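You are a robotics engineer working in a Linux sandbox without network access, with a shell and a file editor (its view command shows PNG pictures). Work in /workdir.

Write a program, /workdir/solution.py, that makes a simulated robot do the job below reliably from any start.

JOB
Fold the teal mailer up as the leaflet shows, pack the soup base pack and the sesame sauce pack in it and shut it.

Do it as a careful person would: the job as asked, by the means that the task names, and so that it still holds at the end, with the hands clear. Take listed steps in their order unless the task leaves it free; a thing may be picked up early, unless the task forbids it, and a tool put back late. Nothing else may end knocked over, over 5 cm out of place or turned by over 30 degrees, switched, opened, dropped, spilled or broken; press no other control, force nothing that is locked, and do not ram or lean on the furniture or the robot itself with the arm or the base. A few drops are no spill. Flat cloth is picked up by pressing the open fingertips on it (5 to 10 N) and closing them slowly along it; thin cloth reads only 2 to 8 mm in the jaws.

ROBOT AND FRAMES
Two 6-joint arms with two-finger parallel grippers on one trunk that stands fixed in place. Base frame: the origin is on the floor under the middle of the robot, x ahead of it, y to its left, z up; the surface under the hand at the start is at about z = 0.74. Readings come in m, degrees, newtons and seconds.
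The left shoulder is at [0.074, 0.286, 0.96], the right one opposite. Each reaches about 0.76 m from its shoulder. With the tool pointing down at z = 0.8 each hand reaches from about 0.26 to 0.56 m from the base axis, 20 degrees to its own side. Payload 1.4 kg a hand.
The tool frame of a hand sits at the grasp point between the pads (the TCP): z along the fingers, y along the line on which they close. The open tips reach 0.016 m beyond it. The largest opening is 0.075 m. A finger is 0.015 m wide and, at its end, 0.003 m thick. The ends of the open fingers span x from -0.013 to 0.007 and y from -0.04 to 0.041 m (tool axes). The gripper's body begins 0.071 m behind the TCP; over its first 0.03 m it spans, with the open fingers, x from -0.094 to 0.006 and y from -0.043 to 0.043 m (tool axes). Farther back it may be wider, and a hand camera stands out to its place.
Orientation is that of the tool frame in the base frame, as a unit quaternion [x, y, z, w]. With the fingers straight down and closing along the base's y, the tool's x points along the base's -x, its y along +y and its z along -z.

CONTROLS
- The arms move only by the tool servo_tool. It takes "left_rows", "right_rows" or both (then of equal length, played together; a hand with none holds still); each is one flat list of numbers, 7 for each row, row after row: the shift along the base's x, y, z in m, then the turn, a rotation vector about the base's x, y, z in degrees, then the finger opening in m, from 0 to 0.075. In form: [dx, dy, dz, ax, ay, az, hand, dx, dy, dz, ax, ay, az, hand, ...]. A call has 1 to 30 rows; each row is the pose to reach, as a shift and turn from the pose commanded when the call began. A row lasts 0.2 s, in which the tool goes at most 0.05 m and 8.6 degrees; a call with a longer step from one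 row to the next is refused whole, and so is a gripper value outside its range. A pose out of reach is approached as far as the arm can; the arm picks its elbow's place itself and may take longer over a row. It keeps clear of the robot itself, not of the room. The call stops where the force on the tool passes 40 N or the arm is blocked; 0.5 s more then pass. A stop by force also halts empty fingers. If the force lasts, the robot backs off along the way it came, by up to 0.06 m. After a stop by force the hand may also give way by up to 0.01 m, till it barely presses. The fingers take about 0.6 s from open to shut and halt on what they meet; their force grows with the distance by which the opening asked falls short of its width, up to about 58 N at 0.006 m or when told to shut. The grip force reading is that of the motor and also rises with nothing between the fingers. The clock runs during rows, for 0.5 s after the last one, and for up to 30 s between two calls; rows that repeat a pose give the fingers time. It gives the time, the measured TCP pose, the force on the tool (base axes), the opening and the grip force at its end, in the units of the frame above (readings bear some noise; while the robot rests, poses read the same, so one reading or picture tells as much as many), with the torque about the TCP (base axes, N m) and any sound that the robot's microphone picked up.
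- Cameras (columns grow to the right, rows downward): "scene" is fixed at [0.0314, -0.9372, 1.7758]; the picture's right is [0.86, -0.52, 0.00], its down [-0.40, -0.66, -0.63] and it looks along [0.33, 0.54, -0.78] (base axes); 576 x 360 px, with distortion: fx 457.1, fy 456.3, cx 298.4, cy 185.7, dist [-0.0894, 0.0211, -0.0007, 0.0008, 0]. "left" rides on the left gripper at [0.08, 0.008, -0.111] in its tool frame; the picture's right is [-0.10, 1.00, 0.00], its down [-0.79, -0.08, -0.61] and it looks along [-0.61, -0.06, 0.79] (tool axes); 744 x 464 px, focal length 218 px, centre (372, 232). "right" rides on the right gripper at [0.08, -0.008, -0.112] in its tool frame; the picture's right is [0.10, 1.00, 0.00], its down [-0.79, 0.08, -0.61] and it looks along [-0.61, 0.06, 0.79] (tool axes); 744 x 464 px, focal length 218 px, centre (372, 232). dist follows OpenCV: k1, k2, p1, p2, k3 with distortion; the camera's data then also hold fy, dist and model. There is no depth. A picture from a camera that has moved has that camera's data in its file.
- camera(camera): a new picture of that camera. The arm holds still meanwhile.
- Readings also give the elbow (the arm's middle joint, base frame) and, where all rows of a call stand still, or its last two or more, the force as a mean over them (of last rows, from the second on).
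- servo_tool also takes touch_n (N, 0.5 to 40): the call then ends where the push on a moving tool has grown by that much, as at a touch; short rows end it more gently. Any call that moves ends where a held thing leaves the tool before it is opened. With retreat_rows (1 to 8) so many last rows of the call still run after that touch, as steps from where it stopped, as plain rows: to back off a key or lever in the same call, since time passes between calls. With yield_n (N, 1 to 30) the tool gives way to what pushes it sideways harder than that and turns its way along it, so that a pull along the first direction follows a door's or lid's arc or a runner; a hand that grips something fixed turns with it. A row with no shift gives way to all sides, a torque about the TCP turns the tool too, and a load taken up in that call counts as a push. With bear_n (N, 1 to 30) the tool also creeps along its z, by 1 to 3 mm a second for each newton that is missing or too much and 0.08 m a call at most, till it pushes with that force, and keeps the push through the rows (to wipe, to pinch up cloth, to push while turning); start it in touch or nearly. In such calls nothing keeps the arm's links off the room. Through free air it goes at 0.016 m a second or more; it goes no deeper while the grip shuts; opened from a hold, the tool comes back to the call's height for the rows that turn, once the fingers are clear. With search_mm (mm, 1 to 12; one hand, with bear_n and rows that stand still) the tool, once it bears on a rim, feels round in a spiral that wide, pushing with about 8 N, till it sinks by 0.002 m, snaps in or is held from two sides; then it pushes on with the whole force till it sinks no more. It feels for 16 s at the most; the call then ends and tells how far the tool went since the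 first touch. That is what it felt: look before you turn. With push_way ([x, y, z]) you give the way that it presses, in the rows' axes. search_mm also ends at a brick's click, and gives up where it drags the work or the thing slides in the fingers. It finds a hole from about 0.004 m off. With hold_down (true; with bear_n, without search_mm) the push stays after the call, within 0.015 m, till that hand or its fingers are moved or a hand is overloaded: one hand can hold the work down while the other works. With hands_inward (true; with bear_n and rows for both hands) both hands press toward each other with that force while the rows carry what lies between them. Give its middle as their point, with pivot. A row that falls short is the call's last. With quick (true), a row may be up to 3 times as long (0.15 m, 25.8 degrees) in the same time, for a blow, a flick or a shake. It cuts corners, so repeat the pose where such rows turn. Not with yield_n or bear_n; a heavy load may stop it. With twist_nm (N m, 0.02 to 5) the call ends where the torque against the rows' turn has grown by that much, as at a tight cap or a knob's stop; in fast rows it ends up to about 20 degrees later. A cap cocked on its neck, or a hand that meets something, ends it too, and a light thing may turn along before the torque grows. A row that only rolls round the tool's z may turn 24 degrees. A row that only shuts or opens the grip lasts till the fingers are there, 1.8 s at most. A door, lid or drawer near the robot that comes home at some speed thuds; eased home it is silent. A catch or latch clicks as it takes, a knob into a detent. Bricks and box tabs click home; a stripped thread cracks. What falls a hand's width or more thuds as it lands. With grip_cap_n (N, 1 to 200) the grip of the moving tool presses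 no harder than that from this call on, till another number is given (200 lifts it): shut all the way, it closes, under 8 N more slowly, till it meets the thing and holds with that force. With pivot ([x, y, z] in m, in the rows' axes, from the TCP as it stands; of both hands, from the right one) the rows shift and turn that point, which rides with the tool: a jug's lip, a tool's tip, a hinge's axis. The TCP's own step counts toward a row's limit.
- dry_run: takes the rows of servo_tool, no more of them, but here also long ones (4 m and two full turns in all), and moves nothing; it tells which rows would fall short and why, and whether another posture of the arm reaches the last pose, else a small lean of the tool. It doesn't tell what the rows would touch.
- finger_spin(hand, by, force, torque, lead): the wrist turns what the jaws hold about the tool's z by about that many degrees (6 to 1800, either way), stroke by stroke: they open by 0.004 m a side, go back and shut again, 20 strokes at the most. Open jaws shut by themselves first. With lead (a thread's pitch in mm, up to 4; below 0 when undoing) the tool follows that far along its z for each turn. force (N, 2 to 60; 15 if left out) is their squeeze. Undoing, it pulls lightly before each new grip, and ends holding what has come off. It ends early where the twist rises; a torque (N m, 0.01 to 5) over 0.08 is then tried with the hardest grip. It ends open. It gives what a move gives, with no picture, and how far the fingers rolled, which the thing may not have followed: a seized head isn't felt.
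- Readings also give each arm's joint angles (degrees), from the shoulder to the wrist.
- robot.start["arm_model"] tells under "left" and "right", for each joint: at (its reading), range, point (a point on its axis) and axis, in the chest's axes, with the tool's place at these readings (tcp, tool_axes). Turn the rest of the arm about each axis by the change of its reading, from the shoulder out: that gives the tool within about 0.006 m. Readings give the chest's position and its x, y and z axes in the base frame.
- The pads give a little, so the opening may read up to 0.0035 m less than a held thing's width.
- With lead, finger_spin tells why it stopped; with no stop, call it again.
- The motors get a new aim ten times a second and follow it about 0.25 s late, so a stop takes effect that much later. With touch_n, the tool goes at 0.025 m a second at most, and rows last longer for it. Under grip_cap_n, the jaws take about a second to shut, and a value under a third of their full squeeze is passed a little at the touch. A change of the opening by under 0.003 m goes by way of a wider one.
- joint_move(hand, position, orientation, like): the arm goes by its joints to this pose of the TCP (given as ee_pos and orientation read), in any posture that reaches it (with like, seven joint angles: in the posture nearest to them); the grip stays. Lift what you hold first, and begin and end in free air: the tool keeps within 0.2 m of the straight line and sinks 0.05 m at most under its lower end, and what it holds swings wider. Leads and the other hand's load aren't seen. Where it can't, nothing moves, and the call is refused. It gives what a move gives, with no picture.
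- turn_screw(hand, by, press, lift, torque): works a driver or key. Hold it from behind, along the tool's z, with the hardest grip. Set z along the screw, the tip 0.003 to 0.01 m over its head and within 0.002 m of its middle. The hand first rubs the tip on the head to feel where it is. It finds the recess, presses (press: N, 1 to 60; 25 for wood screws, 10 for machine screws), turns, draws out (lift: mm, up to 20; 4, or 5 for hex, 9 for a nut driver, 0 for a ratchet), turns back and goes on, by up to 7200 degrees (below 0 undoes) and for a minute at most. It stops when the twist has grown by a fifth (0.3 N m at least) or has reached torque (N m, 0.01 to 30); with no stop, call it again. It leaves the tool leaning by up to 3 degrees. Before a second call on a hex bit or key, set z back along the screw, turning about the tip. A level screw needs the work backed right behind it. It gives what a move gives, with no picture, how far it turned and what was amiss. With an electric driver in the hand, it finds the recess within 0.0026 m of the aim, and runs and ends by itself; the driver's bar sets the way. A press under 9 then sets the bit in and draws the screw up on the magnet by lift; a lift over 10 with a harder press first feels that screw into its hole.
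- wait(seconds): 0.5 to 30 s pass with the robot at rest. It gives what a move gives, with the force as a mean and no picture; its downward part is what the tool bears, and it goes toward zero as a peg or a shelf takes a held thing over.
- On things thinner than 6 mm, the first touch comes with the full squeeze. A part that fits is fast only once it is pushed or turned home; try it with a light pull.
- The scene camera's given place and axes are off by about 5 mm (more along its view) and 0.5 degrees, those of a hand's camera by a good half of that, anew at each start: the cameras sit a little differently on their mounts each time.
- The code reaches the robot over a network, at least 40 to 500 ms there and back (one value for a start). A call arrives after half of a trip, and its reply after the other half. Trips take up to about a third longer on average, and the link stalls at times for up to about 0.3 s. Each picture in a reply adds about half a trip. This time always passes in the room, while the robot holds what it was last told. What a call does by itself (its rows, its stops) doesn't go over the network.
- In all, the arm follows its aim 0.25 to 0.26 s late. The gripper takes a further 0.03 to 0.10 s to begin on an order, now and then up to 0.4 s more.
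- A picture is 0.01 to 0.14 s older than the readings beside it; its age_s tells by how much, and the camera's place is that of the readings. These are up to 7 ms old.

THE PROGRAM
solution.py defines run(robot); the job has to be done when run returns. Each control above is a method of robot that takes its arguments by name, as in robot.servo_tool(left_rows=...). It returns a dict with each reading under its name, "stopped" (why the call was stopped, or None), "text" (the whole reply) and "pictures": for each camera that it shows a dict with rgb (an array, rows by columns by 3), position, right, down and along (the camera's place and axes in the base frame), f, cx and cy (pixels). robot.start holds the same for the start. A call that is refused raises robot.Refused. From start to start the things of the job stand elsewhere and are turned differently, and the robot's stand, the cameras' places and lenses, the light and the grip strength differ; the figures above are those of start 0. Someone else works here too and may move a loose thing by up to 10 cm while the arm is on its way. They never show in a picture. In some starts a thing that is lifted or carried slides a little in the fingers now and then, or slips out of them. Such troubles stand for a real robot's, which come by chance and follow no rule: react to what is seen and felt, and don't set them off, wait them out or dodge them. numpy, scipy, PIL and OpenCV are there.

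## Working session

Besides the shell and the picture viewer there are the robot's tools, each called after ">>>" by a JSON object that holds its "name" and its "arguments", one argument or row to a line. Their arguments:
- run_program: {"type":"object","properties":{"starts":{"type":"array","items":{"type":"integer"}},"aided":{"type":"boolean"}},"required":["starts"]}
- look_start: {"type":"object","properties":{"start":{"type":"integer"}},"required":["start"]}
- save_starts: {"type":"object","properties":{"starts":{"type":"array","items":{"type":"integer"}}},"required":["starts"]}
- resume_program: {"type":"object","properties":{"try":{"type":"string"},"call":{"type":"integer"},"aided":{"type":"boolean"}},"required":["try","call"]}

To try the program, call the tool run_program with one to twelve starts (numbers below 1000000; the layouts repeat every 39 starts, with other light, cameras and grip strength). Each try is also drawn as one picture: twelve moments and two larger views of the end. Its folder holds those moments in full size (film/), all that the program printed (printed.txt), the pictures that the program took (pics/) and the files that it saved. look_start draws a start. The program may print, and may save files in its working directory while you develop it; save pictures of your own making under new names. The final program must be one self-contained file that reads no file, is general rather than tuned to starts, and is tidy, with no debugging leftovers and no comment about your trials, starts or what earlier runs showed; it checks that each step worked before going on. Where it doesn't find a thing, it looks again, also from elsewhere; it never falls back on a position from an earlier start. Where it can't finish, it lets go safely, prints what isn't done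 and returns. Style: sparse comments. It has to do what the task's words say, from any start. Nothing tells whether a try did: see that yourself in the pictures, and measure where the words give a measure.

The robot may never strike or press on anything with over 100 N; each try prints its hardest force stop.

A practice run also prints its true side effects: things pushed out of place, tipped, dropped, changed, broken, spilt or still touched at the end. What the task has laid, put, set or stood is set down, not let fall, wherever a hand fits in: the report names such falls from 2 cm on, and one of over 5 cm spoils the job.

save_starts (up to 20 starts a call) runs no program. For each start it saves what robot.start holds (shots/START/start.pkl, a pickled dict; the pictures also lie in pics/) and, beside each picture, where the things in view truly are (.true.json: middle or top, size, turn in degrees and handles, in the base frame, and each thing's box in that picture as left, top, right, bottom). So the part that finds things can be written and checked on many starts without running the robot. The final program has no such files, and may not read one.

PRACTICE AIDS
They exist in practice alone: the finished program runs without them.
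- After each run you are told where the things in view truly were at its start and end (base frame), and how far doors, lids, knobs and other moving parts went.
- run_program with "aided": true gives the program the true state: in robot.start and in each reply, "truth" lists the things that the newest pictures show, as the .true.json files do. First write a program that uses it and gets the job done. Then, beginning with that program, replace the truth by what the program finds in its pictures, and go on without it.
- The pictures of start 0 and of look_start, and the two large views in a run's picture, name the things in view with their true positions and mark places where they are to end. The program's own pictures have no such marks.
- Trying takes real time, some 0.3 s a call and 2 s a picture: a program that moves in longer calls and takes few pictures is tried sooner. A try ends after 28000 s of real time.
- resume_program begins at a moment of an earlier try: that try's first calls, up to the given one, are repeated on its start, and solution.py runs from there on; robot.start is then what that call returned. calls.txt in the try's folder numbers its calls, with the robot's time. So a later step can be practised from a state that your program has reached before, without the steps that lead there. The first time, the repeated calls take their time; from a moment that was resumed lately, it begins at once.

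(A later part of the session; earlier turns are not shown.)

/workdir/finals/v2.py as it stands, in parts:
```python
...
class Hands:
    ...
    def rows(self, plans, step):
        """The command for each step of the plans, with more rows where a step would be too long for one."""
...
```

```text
truly, at the end (base frame, m): teal mailer right wall top middle [0.402, -0.121, 0.801], turned to 80.9 degrees (shut 90.0, open 0.0); teal mailer left wall top middle [0.419, 0.048, 0.8], turned to 92.1 degrees (shut 90.0, open 0.0); teal mailer left front ear middle [0.387, 0.051, 0.772], turned to 89.4 degrees (shut 90.0, open 0.0); teal mailer right lid wing middle [0.404, -0.113, 0.777], turned to 89.0 degrees (shut 90.0, open 0.0); teal mailer right front ear middle [0.37, -0.118, 0.772], turned to 89.4 degrees (shut 90.0, open 0.0); teal mailer right outer wall middle [0.402, -0.124, 0.771], turned to 89.6 degrees (shut 90.0, open 0.0); teal mailer right inner wall middle [0.402, -0.117, 0.773], turned to 98.3 degrees (shut 90.0, open 0.0); teal mailer left lid wing middle [0.419, 0.041, 0.777], turned to 89.0 degrees (shut 90.0, open 0.0); teal mailer left outer wall middle [0.419, 0.052, 0.771], turned to 89.5 degrees (shut 90.0, open 0.0); teal mailer left inner wall middle [0.418, 0.045, 0.772], turned to 87.2 degrees (shut 90.0, open 0.0); teal mailer lid middle [0.411, -0.036, 0.798], turned to 91.3 degrees (shut 90.0, open 0.0); teal mailer front wall middle [0.356, -0.031, 0.771], turned to 84.1 degrees (shut 90.0, open 0.0); teal mailer tuck flap middle [0.361, -0.032, 0.77], turned to 88.1 degrees (shut 90.0, open 0.0); teal mailer back wall middle [0.461, -0.041, 0.771], turned to 91.3 degrees (shut 90.0, open 0.0); leaflet middle [0.71, -0.079, 0.873],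 turned -87.0 degrees
truly, parts that move: teal mailer back wall turns from 90 (shut) to 0 (open) degrees: -0 at the start, -0.1 to 91.3 on the way, 91.3 at the end; teal mailer left back ear turns from 90 (shut) to 0 (open) degrees: 0 at the start, -4.1 to 142.3 on the way, 89.4 at the end; teal mailer left outer wall turns from 90 (shut) to 0 (open) degrees: -0 at the start, -0 to 90.4 on the way, 89.5 at the end; teal mailer lid turns from 90 (shut) to 0 (open) degrees: -0 at the start, -0.7 to 91.4 on the way, 91.3 at the end; teal mailer left lid wing turns from 90 (shut) to 0 (open) degrees: 0 at the start, -2.7 to 150.3 on the way, 89 at the end; teal mailer left wall top turns from 90 (shut) to 0 (open) degrees: -0 at the start, -0.2 to 96 on the way, 92.1 at the end; teal mailer front wall turns from 90 (shut) to 0 (open) degrees: 0 at the start, 0 to 141.4 on the way, 84.1 at the end; teal mailer right back ear turns from 90 (shut) to 0 (open) degrees: 0 at the start, -1.1 to 146.2 on the way, 89.4 at the end
Trying to put the soup base pack in: stopped in row 3 (right hand): the held thing left the tool; the commanded pose is now the measured one
The mailer is folded, packed and shut.

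start 424: the program ran to its end; ended at 1278 s after 620 calls; force stops 0; side effects: none; picture: runs/087_start424/film.png
truly, at the start (base frame, m): teal mailer middle [0.446, -0.088, 0.741], turned -175.0 degrees; soup base pack middle [0.325, 0.059, 0.748], turned 10.0 degrees; teal mailer inside top [0.446, -0.092, 0.743], turned -175.0 degrees; sesame sauce pack middle [0.459, 0.065, 0.748], turned 172.0 degrees; teal mailer right back ear middle [0.346, -0.176, 0.741], turned to 0.0 degrees (shut 90.0, open 0.0); teal mailer right lid wing middle [0.362, -0.256, 0.741], turned to 0.0 degrees (shut 90.0, open 0.0); teal mailer right outer wall middle [0.328, -0.098, 0.741], turned to -0.0 degrees (shut 90.0, open 0.0); teal mailer back wall middle [0.453, -0.168, 0.741], turned to -0.0 degrees (shut 90.0, open 0.0); teal mailer right wall top middle [0.296, -0.101, 0.741], turned to -0.0 degrees (shut 90.0, open 0.0); teal mailer lid middle [0.46, -0.247, 0.741], turned to -0.0 degrees (shut 90.0, open 0.0); teal mailer right inner wall middle [0.264, -0.104, 0.741], turned to -0.0 degrees (shut 90.0, open 0.0); teal mailer tuck flap middle [0.467, -0.323, 0.741], turned to -0.0 degrees (shut 90.0, open 0.0); teal mailer right front ear middle [0.332, -0.018, 0.741], turned to -0.0 degrees (shut 90.0, open 0.0); teal mailer front wall middle [0.439, -0.007, 0.741], turned to 0.0 degrees (shut 90.0, open 0.0); teal mailer left lid wing middle [0.558, -0.239, 0.741], turned to 0.0 degrees (shut 90.0, open 0.0); teal mailer left back ear middle [0.56, -0.157, 0.741], turned to 0.0 degrees (shut 90.0, open 0.0)
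truly, at the end (base frame, m): teal mailer right wall top middle [0.418, -0.122, 0.801], turned to 78.8 degrees (shut 90.0, open 0.0); teal mailer left wall top middle [0.428, 0.048, 0.801], turned to 80.4 degrees (shut 90.0, open 0.0); teal mailer right front ear middle [0.386, -0.12, 0.772], turned to 89.4 degrees (shut 90.0, open 0.0); teal mailer left front ear middle [0.396, 0.05, 0.772], turned to 89.4 degrees (shut 90.0, open 0.0); teal mailer right lid wing middle [0.42, -0.113, 0.777], turned to 92.4 degrees (shut 90.0, open 0.0); teal mailer right inner wall middle [0.418, -0.118, 0.773], turned to 100.3 degrees (shut 90.0, open 0.0); teal mailer right outer wall middle [0.418, -0.125, 0.771], turned to 89.6 degrees (shut 90.0, open 0.0); teal mailer left lid wing middle [0.429, 0.04, 0.777], turned to 89.9 degrees (shut 90.0, open 0.0); teal mailer left inner wall middle [0.428, 0.044, 0.773], turned to 98.8 degrees (shut 90.0, open 0.0); teal mailer left outer wall middle [0.429, 0.051, 0.771], turned to 89.6 degrees (shut 90.0, open 0.0); teal mailer lid middle [0.423, -0.037, 0.798], turned to 91.3 degrees (shut 90.0, open 0.0); teal mailer front wall middle [0.369, -0.034, 0.771], turned to 83.6 degrees (shut 90.0, open 0.0); teal mailer tuck flap middle [0.374, -0.034, 0.77], turned to 88.0 degrees (shut 90.0, open 0.0); teal mailer back wall middle [0.474, -0.04, 0.771], turned to 91.3 degrees (shut 90.0, open 0.0)
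truly, parts that move: teal mailer right back ear turns from 90 (shut) to 0 (open) degrees: 0 at the start, -1.1 to 147.1 on the way, 89.4 at the end; teal mailer right lid wing turns from 90 (shut) to 0 (open) degrees: 0 at the start, -1.7 to 155.4 on the way, 92.4 at the end; teal mailer right outer wall turns from 90 (shut) to 0 (open) degrees: -0 at the start, -0 to 90.4 on the way, 89.6 at the end; teal mailer back wall turns from 90 (shut) to 0 (open) degrees: -0 at the start, -0 to 91.3 on the way, 91.3 at the end; teal mailer right wall top turns from 90 (shut) to 0 (open) degrees: -0 at the start, -0 to 96.1 on the way, 78.8 at the end; teal mailer lid turns from 90 (shut) to 0 (open) degrees: -0 at the start, -1.9 to 91.4 on the way, 91.3 at the end; teal mailer right inner wall turns from 90 (shut) to 0 (open) degrees: -0 at the start, -0 to 112.4 on the way, 100.3 at the end; teal mailer tuck flap turns from 90 (shut) to 0 (open) degrees: -0 at the start, -0.2 to 125.8 on the way, 88 at the end
The mailer is folded, packed and shut.

start 427: the program ran to its end; ended at 1271 s after 620 calls; force stops 0; side effects: none; picture: runs/087_start427/film.png
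truly, at the start (base frame, m): teal mailer middle [0.362, -0.13, 0.741], turned -91.0 degrees; soup base pack middle [0.248, 0.146, 0.748], turned -109.0 degrees; teal mailer inside top [0.366, -0.13, 0.743], turned -91.0 degrees; sesame sauce pack middle [0.432, 0.144, 0.748], turned -95.0 degrees; teal mailer left inner wall middle [0.365, 0.053, 0.741], turned to -0.0 degrees (shut 90.0, open 0.0); teal mailer front wall middle [0.282, -0.129, 0.741], turned to 0.0 degrees (shut 90.0, open 0.0); teal mailer left wall top middle [0.365, 0.021, 0.741], turned to -0.0 degrees (shut 90.0, open 0.0); teal mailer right front ear middle [0.281, -0.236, 0.741], turned to -0.0 degrees (shut 90.0, open 0.0); teal mailer right outer wall middle [0.36, -0.248, 0.741], turned to -0.0 degrees (shut 90.0, open 0.0); teal mailer left front ear middle [0.285, -0.021, 0.741], turned to -0.0 degrees (shut 90.0, open 0.0); teal mailer left outer wall middle [0.364, -0.012, 0.741], turned to -0.0 degrees (shut 90.0, open 0.0); teal mailer right wall top middle [0.36, -0.281, 0.741], turned to -0.0 degrees (shut 90.0, open 0.0); teal mailer back wall middle [0.443, -0.131, 0.741], turned to -0.0 degrees (shut 90.0, open 0.0); teal mailer right inner wall middle [0.359, -0.313, 0.741], turned to -0.0 degrees (shut 90.0, open 0.0); teal mailer right back ear middle [0.44, -0.239, 0.741], turned to 0.0 degrees (shut 90.0, open 0.0); teal mailer left back ear middle [0.444, -0.024, 0.741], turned to 0.0 degrees (shut 90.0, open 0.0)
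truly, at the end (base frame, m): teal mailer middle [0.427, -0.034, 0.741], turned -94.0 degrees; teal mailer right wall top middle [0.421, -0.119, 0.801], turned to 79.6 degrees (shut 90.0, open 0.0); teal mailer left wall top middle [0.433, 0.051, 0.801], turned to 78.7 degrees (shut 90.0, open 0.0); teal mailer right front ear middle [0.388, -0.116, 0.772], turned to 89.4 degrees (shut 90.0, open 0.0); teal mailer right lid wing middle [0.423, -0.11, 0.777], turned to 90.8 degrees (shut 90.0, open 0.0); teal mailer left front ear middle [0.4, 0.054, 0.772], turned to 89.4 degrees (shut 90.0, open 0.0); teal mailer right inner wall middle [0.421, -0.115, 0.773], turned to 99.5 degrees (shut 90.0, open 0.0); teal mailer right outer wall middle [0.421, -0.122, 0.771], turned to 89.6 degrees (shut 90.0, open 0.0); teal mailer left lid wing middle [0.434, 0.043, 0.777], turned to 89.0 degrees (shut 90.0, open 0.0); teal mailer left inner wall middle [0.433, 0.047, 0.773], turned to 100.5 degrees (shut 90.0, open 0.0); teal mailer left outer wall middle [0.433, 0.054, 0.771], turned to 89.6 degrees (shut 90.0, open 0.0); teal mailer lid middle [0.427, -0.034, 0.798], turned to 91.3 degrees (shut 90.0, open 0.0); teal mailer front wall middle [0.372, -0.03, 0.77], turned to 82.3 degrees (shut 90.0, open 0.0); teal mailer tuck flap middle [0.378, -0.03, 0.77], turned to 88.0 degrees (shut 90.0, open 0.0); teal mailer back wall middle [0.478, -0.037, 0.771], turned to 91.3 degrees (shut 90.0, open 0.0); leaflet middle [0.732, -0.116, 0.873], turned -84.0 degrees
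truly, parts that move: teal mailer left inner wall turns from 90 (shut) to 0 (open) degrees: -0 at the start, -0 to 110.3 on the way, 100.5 at the end; teal mailer front wall turns from 90 (shut) to 0 (open) degrees: 0 at the start, -0.1 to 140.9 on the way, 82.3 at the end; teal mailer left wall top turns from 90 (shut) to 0 (open) degrees: -0 at the start, -0.2 to 88.3 on the way, 78.7 at the end; teal mailer right front ear turns from 90 (shut) to 0 (open) degrees: -0 at the start, -9.1 to 146.3 on the way, 89.4 at the end; teal mailer right outer wall turns from 90 (shut) to 0 (open) degrees: -0 at the start, -0 to 90.4 on the way, 89.6 at the end; teal mailer left front ear turns from 90 (shut) to 0 (open) degrees: -0 at the start, -9.1 to 147.2 on the way, 89.4 at the end; teal mailer left outer wall turns from 90 (shut) to 0 (open) degrees: -0 at the start, -0.1 to 90.4 on the way, 89.6 at the end; teal mailer right wall top turns from 90 (shut) to 0 (open) degrees: -0 at the start, -0.1 to 94.5 on the way, 79.6 at the end
The mailer is folded, packed and shut.

start 430: the program ran to its end; ended at 1254 s after 595 calls; force stops 0; side effects: none; picture: runs/087_start430/film.png
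truly, at the start (base frame, m): teal mailer middle [0.388, -0.179, 0.741], turned -76.0 degrees; soup base pack middle [0.437, 0.179, 0.748], turned 103.0 degrees; teal mailer inside top [0.392, -0.178, 0.743], turned -76.0 degrees; sesame sauce pack middle [0.527, 0.061, 0.748], turned 6.0 degrees; teal mailer front wall middle [0.309, -0.199, 0.741], turned to 0.0 degrees (shut 90.0, open 0.0); teal mailer left front ear middle [0.284, -0.094, 0.741], turned to -0.0 degrees (shut 90.0, open 0.0); teal mailer left outer wall middle [0.359, -0.065, 0.741], turned to -0.0 degrees (shut 90.0, open 0.0); teal mailer left wall top middle [0.351, -0.033, 0.741], turned to -0.0 degrees (shut 90.0, open 0.0); teal mailer left inner wall middle [0.343, -0.002, 0.741], turned to -0.0 degrees (shut 90.0, open 0.0); teal mailer right front ear middle [0.337, -0.303, 0.741], turned to -0.0 degrees (shut 90.0, open 0.0); teal mailer left back ear middle [0.439, -0.056, 0.741], turned to 0.0 degrees (shut 90.0, open 0.0); teal mailer back wall middle [0.466, -0.16, 0.741], turned to -0.0 degrees (shut 90.0, open 0.0); teal mailer right outer wall middle [0.416, -0.294, 0.741], turned to -0.0 degrees (shut 90.0, open 0.0); teal mailer right wall top middle [0.424, -0.326, 0.741], turned to -0.0 degrees (shut 90.0, open 0.0); teal mailer right back ear middle [0.491, -0.264, 0.741], turned to 0.0 degrees (shut 90.0, open 0.0); teal mailer right inner wall middle [0.432, -0.357, 0.741], turned to -0.0 degrees (shut 90.0, open 0.0)
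truly, at the end (base frame, m): teal mailer middle [0.409, -0.045, 0.741], turned -93.0 degrees; teal mailer right wall top middle [0.405, -0.13, 0.801], turned to 80.7 degrees (shut 90.0, open 0.0); teal mailer left wall top middle [0.414, 0.04, 0.801], turned to 80.6 degrees (shut 90.0, open 0.0); teal mailer left front ear middle [0.382, 0.041, 0.772], turned to 89.4 degrees (shut 90.0, open 0.0); teal mailer right front ear middle [0.373, -0.129, 0.772], turned to 89.4 degrees (shut 90.0, open 0.0); teal mailer right lid wing middle [0.406, -0.122, 0.777], turned to 89.7 degrees (shut 90.0, open 0.0); teal mailer left lid wing middle [0.415, 0.032, 0.777], turned to 89.0 degrees (shut 90.0, open 0.0); teal mailer right inner wall middle [0.405, -0.127, 0.773], turned to 98.5 degrees (shut 90.0, open 0.0); teal mailer right outer wall middle [0.404, -0.134, 0.771], turned to 89.6 degrees (shut 90.0, open 0.0); teal mailer left inner wall middle [0.414, 0.036, 0.773], turned to 98.6 degrees (shut 90.0, open 0.0); teal mailer left outer wall middle [0.414, 0.043, 0.771], turned to 89.6 degrees (shut 90.0, open 0.0); teal mailer lid middle [0.41, -0.045, 0.798], turned to 91.4 degrees (shut 90.0, open 0.0); teal mailer front wall middle [0.355, -0.042, 0.771], turned to 83.6 degrees (shut 90.0, open 0.0); teal mailer tuck flap middle [0.361, -0.043, 0.77], turned to 88.0 degrees (shut 90.0, open 0.0); teal mailer back wall middle [0.46, -0.048, 0.771], turned to 91.3 degrees (shut 90.0, open 0.0)
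truly, parts that move: teal mailer front wall turns from 90 (shut) to 0 (open) degrees: 0 at the start, 0 to 141.4 on the way, 83.6 at the end; teal mailer left front ear turns from 90 (shut) to 0 (open) degrees: -0 at the start, -10.2 to 146.6 on the way, 89.4 at the end; teal mailer left outer wall turns from 90 (shut) to 0 (open) degrees: -0 at the start, -0.3 to 90.4 on the way, 89.6 at the end; teal mailer left wall top turns from 90 (shut) to 0 (open) degrees: -0 at the start, -0.5 to 97.4 on the way, 80.6 at the end; teal mailer left inner wall turns from 90 (shut) to 0 (open) degrees: -0 at the start, -0.6 to 108.1 on the way, 98.6 at the end; teal mailer right front ear turns from 90 (shut) to 0 (open) degrees: -0 at the start, -10.2 to 149.3 on the way, 89.4 at the end; teal mailer left back ear turns from 90 (shut) to 0 (open) degrees: 0 at the start, -4.3 to 147 on the way, 89.5 at the end; teal mailer back wall turns from 90 (shut) to 0 (open) degrees: -0 at the start, -0 to 91.3 on the way, 91.3 at the end
The mailer is folded, packed and shut.

start 435: the program ran to its end; ended at 1438 s after 662 calls; force stops 0; side effects: none; picture: runs/087_start435/film.png
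truly, at the start (base frame, m): teal mailer middle [0.313, -0.185, 0.741], turned -74.0 degrees; soup base pack middle [0.422, 0.045, 0.748], turned 79.0 degrees; teal mailer inside top [0.317, -0.183, 0.743], turned -74.0 degrees; sesame sauce pack middle [0.531, 0.128, 0.748], turned 175.0 degrees; teal mailer right outer wall middle [0.346, -0.298, 0.741], turned to -0.0 degrees (shut 90.0, open 0.0); teal mailer front wall middle [0.236, -0.207, 0.741], turned to 0.0 degrees (shut 90.0, open 0.0); teal mailer back wall middle [0.391, -0.162, 0.741], turned to -0.0 degrees (shut 90.0, open 0.0); teal mailer right front ear middle [0.267, -0.31, 0.741], turned to -0.0 degrees (shut 90.0, open 0.0); teal mailer right back ear middle [0.42, -0.265, 0.741], turned to 0.0 degrees (shut 90.0, open 0.0); teal mailer right wall top middle [0.355, -0.329, 0.741], turned to -0.0 degrees (shut 90.0, open 0.0); teal mailer right inner wall middle [0.364, -0.36, 0.741], turned to -0.0 degrees (shut 90.0, open 0.0); teal mailer left outer wall middle [0.28, -0.071, 0.741], turned to -0.0 degrees (shut 90.0, open 0.0); teal mailer lid middle [0.467, -0.14, 0.741], turned to -0.0 degrees (shut 90.0, open 0.0); teal mailer right lid wing middle [0.495, -0.234, 0.741], turned to 0.0 degrees (shut 90.0, open 0.0); teal mailer left front ear middle [0.207, -0.104, 0.741], turned to -0.0 degrees (shut 90.0, open 0.0); teal mailer left back ear middle [0.36, -0.059, 0.741], turned to 0.0 degrees (shut 90.0, open 0.0)
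truly, at the end (base frame, m): teal mailer right wall top middle [0.418, -0.112, 0.801], turned to 81.8 degrees (shut 90.0, open 0.0); teal mailer left wall top middle [0.424, 0.059, 0.801], turned to 79.9 degrees (shut 90.0, open 0.0); teal mailer left front ear middle [0.392, 0.06, 0.772], turned to 89.4 degrees (shut 90.0, open 0.0); teal mailer right front ear middle [0.385, -0.11, 0.772], turned to 89.4 degrees (shut 90.0, open 0.0); teal mailer right lid wing middle [0.419, -0.104, 0.777], turned to 89.0 degrees (shut 90.0, open 0.0); teal mailer left lid wing middle [0.425, 0.051, 0.777], turned to 89.0 degrees (shut 90.0, open 0.0); teal mailer right outer wall middle [0.417, -0.115, 0.771], turned to 89.6 degrees (shut 90.0, open 0.0); teal mailer right inner wall middle [0.418, -0.108, 0.773], turned to 97.4 degrees (shut 90.0, open 0.0); teal mailer left inner wall middle [0.424, 0.055, 0.773], turned to 99.3 degrees (shut 90.0, open 0.0); teal mailer left outer wall middle [0.424, 0.062, 0.771], turned to 89.6 degrees (shut 90.0, open 0.0); teal mailer lid middle [0.421, -0.027, 0.798], turned to 91.4 degrees (shut 90.0, open 0.0); teal mailer front wall middle [0.366, -0.024, 0.771], turned to 83.7 degrees (shut 90.0, open 0.0); teal mailer tuck flap middle [0.372, -0.025, 0.77], turned to 88.0 degrees (shut 90.0, open 0.0); teal mailer back wall middle [0.472, -0.028, 0.771], turned to 91.3 degrees (shut 90.0, open 0.0); leaflet middle [0.716, -0.15, 0.873], turned -80.0 degrees
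truly, parts that move: teal mailer right outer wall turns from 90 (shut) to 0 (open) degrees: -0 at the start, -0 to 90.4 on the way, 89.6 at the end; teal mailer front wall turns from 90 (shut) to 0 (open) degrees: 0 at the start, -0.1 to 142.4 on the way, 83.7 at the end; teal mailer back wall turns from 90 (shut) to 0 (open) degrees: -0 at the start, -0 to 91.3 on the way, 91.3 at the end; teal mailer right front ear turns from 90 (shut) to 0 (open) degrees: -0 at the start, -12.4 to 145.2 on the way, 89.4 at the end; teal mailer right back ear turns from 90 (shut) to 0 (open) degrees: 0 at the start, -1 to 141.9 on the way, 89.5 at the end; teal mailer right wall top turns from 90 (shut) to 0 (open) degrees: -0 at the start, -0.1 to 97.3 on the way, 81.8 at the end; teal mailer right inner wall turns from 90 (shut) to 0 (open) degrees: -0 at the start, -0 to 108.2 on the way, 97.4 at the end; teal mailer left outer wall turns from 90 (shut) to 0 (open) degrees: -0 at the start, -0.2 to 90.4 on the way, 89.6 at the end
Trying to set the packs aside: stopped in row 2 (right hand): the held thing left the tool; the commanded pose is now the measured one
The mailer is folded, packed and shut.

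start 438: the program ran to its end; ended at 1274 s after 642 calls; force stops 0; side effects: none; picture: runs/087_start438/film.png
truly, at the start (base frame, m): teal mailer middle [0.4, -0.104, 0.741], turned -22.0 degrees; soup base pack middle [0.268, 0.076, 0.748], turned 109.0 degrees; teal mailer inside top [0.401, -0.101, 0.743], turned -22.0 degrees; sesame sauce pack middle [0.441, 0.189, 0.748], turned -17.0 degrees; teal mailer left front ear middle [0.27, -0.138, 0.741], turned to -0.0 degrees (shut 90.0, open 0.0); teal mailer front wall middle [0.37, -0.179, 0.741], turned to 0.0 degrees (shut 90.0, open 0.0); teal mailer left outer wall middle [0.29, -0.06, 0.741], turned to -0.0 degrees (shut 90.0, open 0.0); teal mailer left wall top middle [0.26, -0.048, 0.741], turned to -0.0 degrees (shut 90.0, open 0.0); teal mailer left inner wall middle [0.23, -0.036, 0.741], turned to -0.0 degrees (shut 90.0, open 0.0); teal mailer left back ear middle [0.33, 0.01, 0.741], turned to 0.0 degrees (shut 90.0, open 0.0); teal mailer back wall middle [0.43, -0.029, 0.741], turned to -0.0 degrees (shut 90.0, open 0.0); teal mailer right front ear middle [0.47, -0.218, 0.741], turned to -0.0 degrees (shut 90.0, open 0.0); teal mailer right outer wall middle [0.509, -0.149, 0.741], turned to -0.0 degrees (shut 90.0, open 0.0); teal mailer left lid wing middle [0.369, 0.081, 0.741], turned to 0.0 degrees (shut 90.0, open 0.0); teal mailer right wall top middle [0.54, -0.161, 0.741], turned to -0.0 degrees (shut 90.0, open 0.0); teal mailer right back ear middle [0.529, -0.071, 0.741], turned to 0.0 degrees (shut 90.0, open 0.0)
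truly, at the end (base frame, m): teal mailer middle [0.419, -0.041, 0.741], turned -92.0 degrees; teal mailer right wall top middle [0.416, -0.126, 0.801], turned to 83.9 degrees (shut 90.0, open 0.0); teal mailer left wall top middle [0.423, 0.044, 0.801], turned to 82.0 degrees (shut 90.0, open 0.0); teal mailer right front ear middle [0.383, -0.125, 0.772], turned to 89.4 degrees (shut 90.0, open 0.0); teal mailer left front ear middle [0.39, 0.046, 0.772], turned to 89.4 degrees (shut 90.0, open 0.0); teal mailer right lid wing middle [0.417, -0.118, 0.777], turned to 89.0 degrees (shut 90.0, open 0.0); teal mailer right outer wall middle [0.416, -0.129, 0.771], turned to 89.6 degrees (shut 90.0, open 0.0); teal mailer left lid wing middle [0.424, 0.036, 0.777], turned to 89.0 degrees (shut 90.0, open 0.0); teal mailer right inner wall middle [0.416, -0.122, 0.773], turned to 95.4 degrees (shut 90.0, open 0.0); teal mailer left inner wall middle [0.423, 0.04, 0.773], turned to 97.3 degrees (shut 90.0, open 0.0); teal mailer left outer wall middle [0.423, 0.048, 0.771], turned to 89.6 degrees (shut 90.0, open 0.0); teal mailer lid middle [0.419, -0.041, 0.798], turned to 91.4 degrees (shut 90.0, open 0.0); teal mailer front wall middle [0.364, -0.039, 0.77], turned to 83.4 degrees (shut 90.0, open 0.0); teal mailer tuck flap middle [0.37, -0.039, 0.77], turned to 88.0 degrees (shut 90.0, open 0.0); teal mailer back wall middle [0.47, -0.043, 0.771], turned to 91.3 degrees (shut 90.0, open 0.0); leaflet middle [0.742, -0.02, 0.873], turned -86.0 degrees
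truly, parts that move: teal mailer left front ear turns from 90 (shut) to 0 (open) degrees: -0 at the start, -12 to 146.2 on the way, 89.4 at the end; teal mailer front wall turns from 90 (shut) to 0 (open) degrees: 0 at the start, -0.1 to 142.2 on the way, 83.4 at the end; teal mailer left outer wall turns from 90 (shut) to 0 (open) degrees: -0 at the start, -0.2 to 90.4 on the way, 89.6 at the end; teal mailer left wall top turns from 90 (shut) to 0 (open) degrees: -0 at the start, -0.2 to 98 on the way, 82 at the end; teal mailer left inner wall turns from 90 (shut) to 0 (open) degrees: -0 at the start, -0 to 112.2 on the way, 97.3 at the end; teal mailer left back ear turns from 90 (shut) to 0 (open) degrees: 0 at the start, -4.3 to 145.9 on the way, 89.5 at the end; teal mailer back wall turns from 90 (shut) to 0 (open) degrees: -0 at the start, -0 to 91.3 on the way, 91.3 at the end; teal mailer right front ear turns from 90 (shut) to 0 (open) degrees: -0 at the start, -12 to 147.3 on the way, 89.4 at the end
The mailer is folded, packed and shut.

start 446: the program ran to its end; ended at 1431 s after 719 calls; force stops 0; side effects: none; picture: runs/087_start446/film.png
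truly, at the start (base frame, m): teal mailer middle [0.346, -0.146, 0.741], turned -32.0 degrees; soup base pack middle [0.252, 0.226, 0.748], turned -80.0 degrees; teal mailer inside top [0.348, -0.143, 0.743], turned -32.0 degrees; sesame sauce pack middle [0.424, 0.203, 0.748], turned 108.0 degrees; teal mailer front wall middle [0.304, -0.215, 0.741], turned to 0.0 degrees (shut 90.0, open 0.0); teal mailer back wall middle [0.389, -0.077, 0.741], turned to -0.0 degrees (shut 90.0, open 0.0); teal mailer right outer wall middle [0.446, -0.209, 0.741], turned to -0.0 degrees (shut 90.0, open 0.0); teal mailer right front ear middle [0.395, -0.27, 0.741], turned to -0.0 degrees (shut 90.0, open 0.0); teal mailer right back ear middle [0.48, -0.135, 0.741], turned to 0.0 degrees (shut 90.0, open 0.0); teal mailer right wall top middle [0.474, -0.226, 0.741], turned to -0.0 degrees (shut 90.0, open 0.0); teal mailer left outer wall middle [0.246, -0.084, 0.741], turned to -0.0 degrees (shut 90.0, open 0.0); teal mailer left front ear middle [0.213, -0.157, 0.741], turned to -0.0 degrees (shut 90.0, open 0.0); teal mailer left lid wing middle [0.348, 0.042, 0.741], turned to 0.0 degrees (shut 90.0, open 0.0); teal mailer left back ear middle [0.297, -0.022, 0.741], turned to 0.0 degrees (shut 90.0, open 0.0); teal mailer right inner wall middle [0.501, -0.243, 0.741], turned to -0.0 degrees (shut 90.0, open 0.0); teal mailer left wall top middle [0.218, -0.066, 0.741], turned to -0.0 degrees (shut 90.0, open 0.0)
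truly, at the end (base frame, m): teal mailer right wall top middle [0.409, -0.125, 0.801], turned to 79.4 degrees (shut 90.0, open 0.0); teal mailer left wall top middle [0.416, 0.046, 0.801], turned to 80.2 degrees (shut 90.0, open 0.0); teal mailer left front ear middle [0.383, 0.047, 0.772], turned to 89.4 degrees (shut 90.0, open 0.0); teal mailer right front ear middle [0.377, -0.123, 0.772], turned to 89.4 degrees (shut 90.0, open 0.0); teal mailer left lid wing middle [0.416, 0.038, 0.777], turned to 89.0 degrees (shut 90.0, open 0.0); teal mailer right lid wing middle [0.411, -0.117, 0.777], turned to 89.5 degrees (shut 90.0, open 0.0); teal mailer left inner wall middle [0.416, 0.042, 0.773], turned to 99.0 degrees (shut 90.0, open 0.0); teal mailer left outer wall middle [0.416, 0.049, 0.771], turned to 89.6 degrees (shut 90.0, open 0.0); teal mailer right inner wall middle [0.409, -0.121, 0.773], turned to 99.8 degrees (shut 90.0, open 0.0); teal mailer right outer wall middle [0.409, -0.128, 0.771], turned to 89.6 degrees (shut 90.0, open 0.0); teal mailer lid middle [0.413, -0.04, 0.798], turned to 91.3 degrees (shut 90.0, open 0.0); teal mailer front wall middle [0.358, -0.037, 0.771], turned to 83.5 degrees (shut 90.0, open 0.0); teal mailer tuck flap middle [0.363, -0.038, 0.77], turned to 88.0 degrees (shut 90.0, open 0.0); teal mailer back wall middle [0.463, -0.041, 0.771], turned to 91.3 degrees (shut 90.0, open 0.0); leaflet middle [0.678, -0.039, 0.873], turned -92.0 degrees
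truly, parts that move: teal mailer front wall turns from 90 (shut) to 0 (open) degrees: 0 at the start, -0.1 to 141.4 on the way, 83.5 at the end; teal mailer back wall turns from 90 (shut) to 0 (open) degrees: -0 at the start, -0.1 to 91.3 on the way, 91.3 at the end; teal mailer right outer wall turns from 90 (shut) to 0 (open) degrees: -0 at the start, -0 to 90.4 on the way, 89.6 at the end; teal mailer right front ear turns from 90 (shut) to 0 (open) degrees: -0 at the start, -10.3 to 147.2 on the way, 89.4 at the end; teal mailer right back ear turns from 90 (shut) to 0 (open) degrees: 0 at the start, -1 to 145.8 on the way, 89.4 at the end; teal mailer right wall top turns from 90 (shut) to 0 (open) degrees: -0 at the start, -0 to 96 on the way, 79.4 at the end; teal mailer left outer wall turns from 90 (shut) to 0 (open) degrees: -0 at the start, -0.1 to 90.4 on the way, 89.6 at the end; teal mailer left front ear turns from 90 (shut) to 0 (open) degrees: -0 at the start, -10.3 to 146.1 on the way, 89.4 at the end
The mailer is folded, packed and shut.
```

```bash
cd /workdir; cmp solution.py finals/v2.py && echo same; ls runs/087_start423/pics | grep -v json | tail -32 | tr '\n' ' '; echo; ls runs/087_start412/pics | grep -v json | tail -32 | tr '\n' ' '; for d in runs/087_*; do echo $d $(ls $d/pics | grep -vc json); done
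```

```text
same
562_right.png 570_right.png 581_left.png 582_right.png 585_left.png 586_right.png 589_right.png 596_right.png 607_left.png 608_right.png 611_left.png 612_right.png 632_left.png 633_right.png 636_left.png 637_right.png 661_left.png 662_right.png 665_left.png 666_right.png 679_left.png 680_right.png 683_left.png 684_right.png 709_left.png 710_right.png 713_left.png 714_right.png 732_left.png 734_right.png 737_left.png 738_right.png 
469_left.png 470_right.png 473_left.png 474_right.png 477_right.png 483_right.png 494_left.png 495_right.png 499_left.png 500_right.png 503_right.png 510_right.png 521_left.png 522_right.png 525_left.png 526_right.png 549_left.png 550_right.png 553_left.png 554_right.png 579_left.png 580_right.png 583_left.png 584_right.png 609_left.png 610_right.png 613_left.png 614_right.png 633_left.png 634_right.png 637_left.png 638_right.png runs/087_start292 148
runs/087_start404 148
runs/087_start409 200
runs/087_start412 133
runs/087_start421 133
runs/087_start423 160
runs/087_start424 144
runs/087_start427 139
runs/087_start430 139
runs/087_start435 152
runs/087_start438 150
runs/087_start446 169
```

```bash
cd /workdir && cat > chk.py <<'E'
import sys,glob,cv2,numpy as np
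r=sys.argv[1]; rows=[]
for d in sorted(glob.glob(f'runs/{r}_*')):
    P=sorted(glob.glob(d+'/pics/*.png')); h=[p.split('_')[-1][0] for p in P]
    ks=[i for i in range(2,len(P)) if h[i]=='l' and h[i-1]==h[i-2]=='r'][-2:]
    ims=[]
    for p in (P[ks[0]+2],P[ks[1]+2],P[-6],P[-2]):
        im=cv2.imread(p)[::-1,::-1][170:464,200:560]; im=cv2.resize(im,(196,160),interpolation=cv2.INTER_AREA); ims.append(im)
    row=np.hstack(ims).copy(); cv2.putText(row,d.split('start')[1],(3,16),0,0.55,(0,0,255),2); rows.append(row)
if len(rows)%2: rows.append(0*rows[0])
cv2.imwrite('v/a.png',np.vstack([np.hstack(rows[i:i+2]) for i in range(0,len(rows),2)]))
E
python3 chk.py 087
```

```text
(no output)
```

View /workdir/v/a.png

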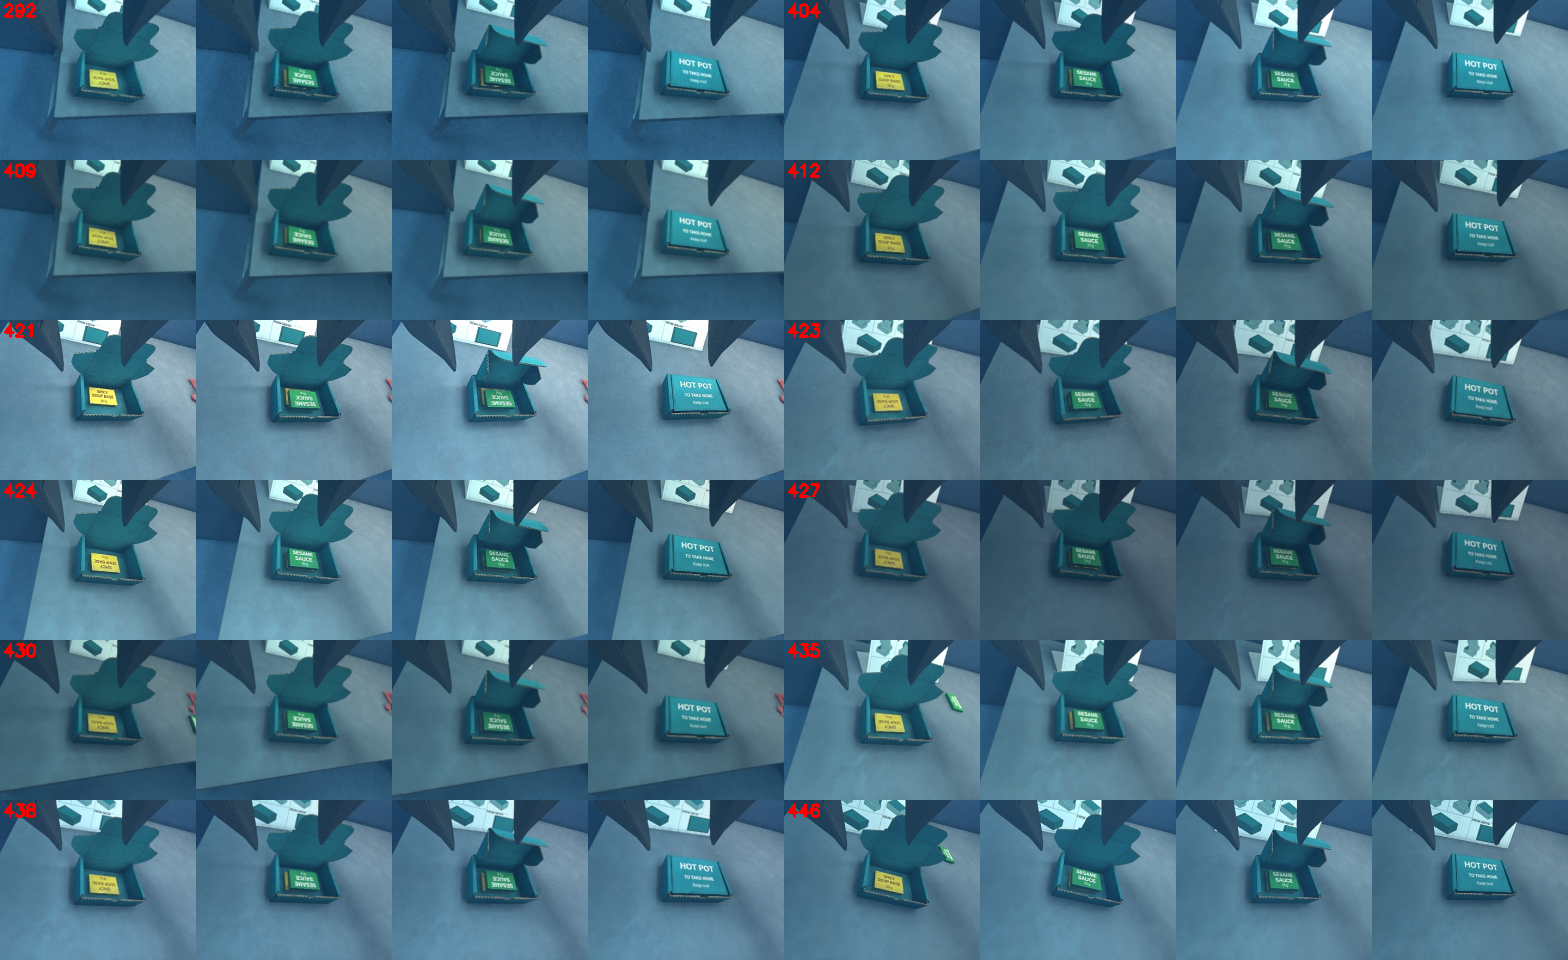

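```bash
cd /workdir && for s in 292 409 446; do ls runs/087_start$s/pics | grep scene.png | tr '\n' ' '; echo; done; python3 - <<'E'
import glob,cv2,numpy as np
ims=[]
for s in (292,409):
    for p in sorted(glob.glob(f'runs/087_start{s}/pics/*scene.png')):
        im=cv2.resize(cv2.imread(p)[90:290,140:440],None,fx=1.2,fy=1.2); cv2.putText(im,f'{s} '+p.split('/')[-1][:3],(3,16),0,0.55,(0,0,255),2); ims.append(im)
while len(ims)%4: ims.append(0*ims[0])
cv2.imwrite('v/a.png',np.vstack([np.hstack(ims[i:i+4]) for i in range(0,len(ims),4)]))
E
```

```text
000_scene.png 013_scene.png 106_scene.png 146_scene.png 
000_scene.png 012_scene.png 127_scene.png 169_scene.png 
000_scene.png 013_scene.png 107_scene.png 
```

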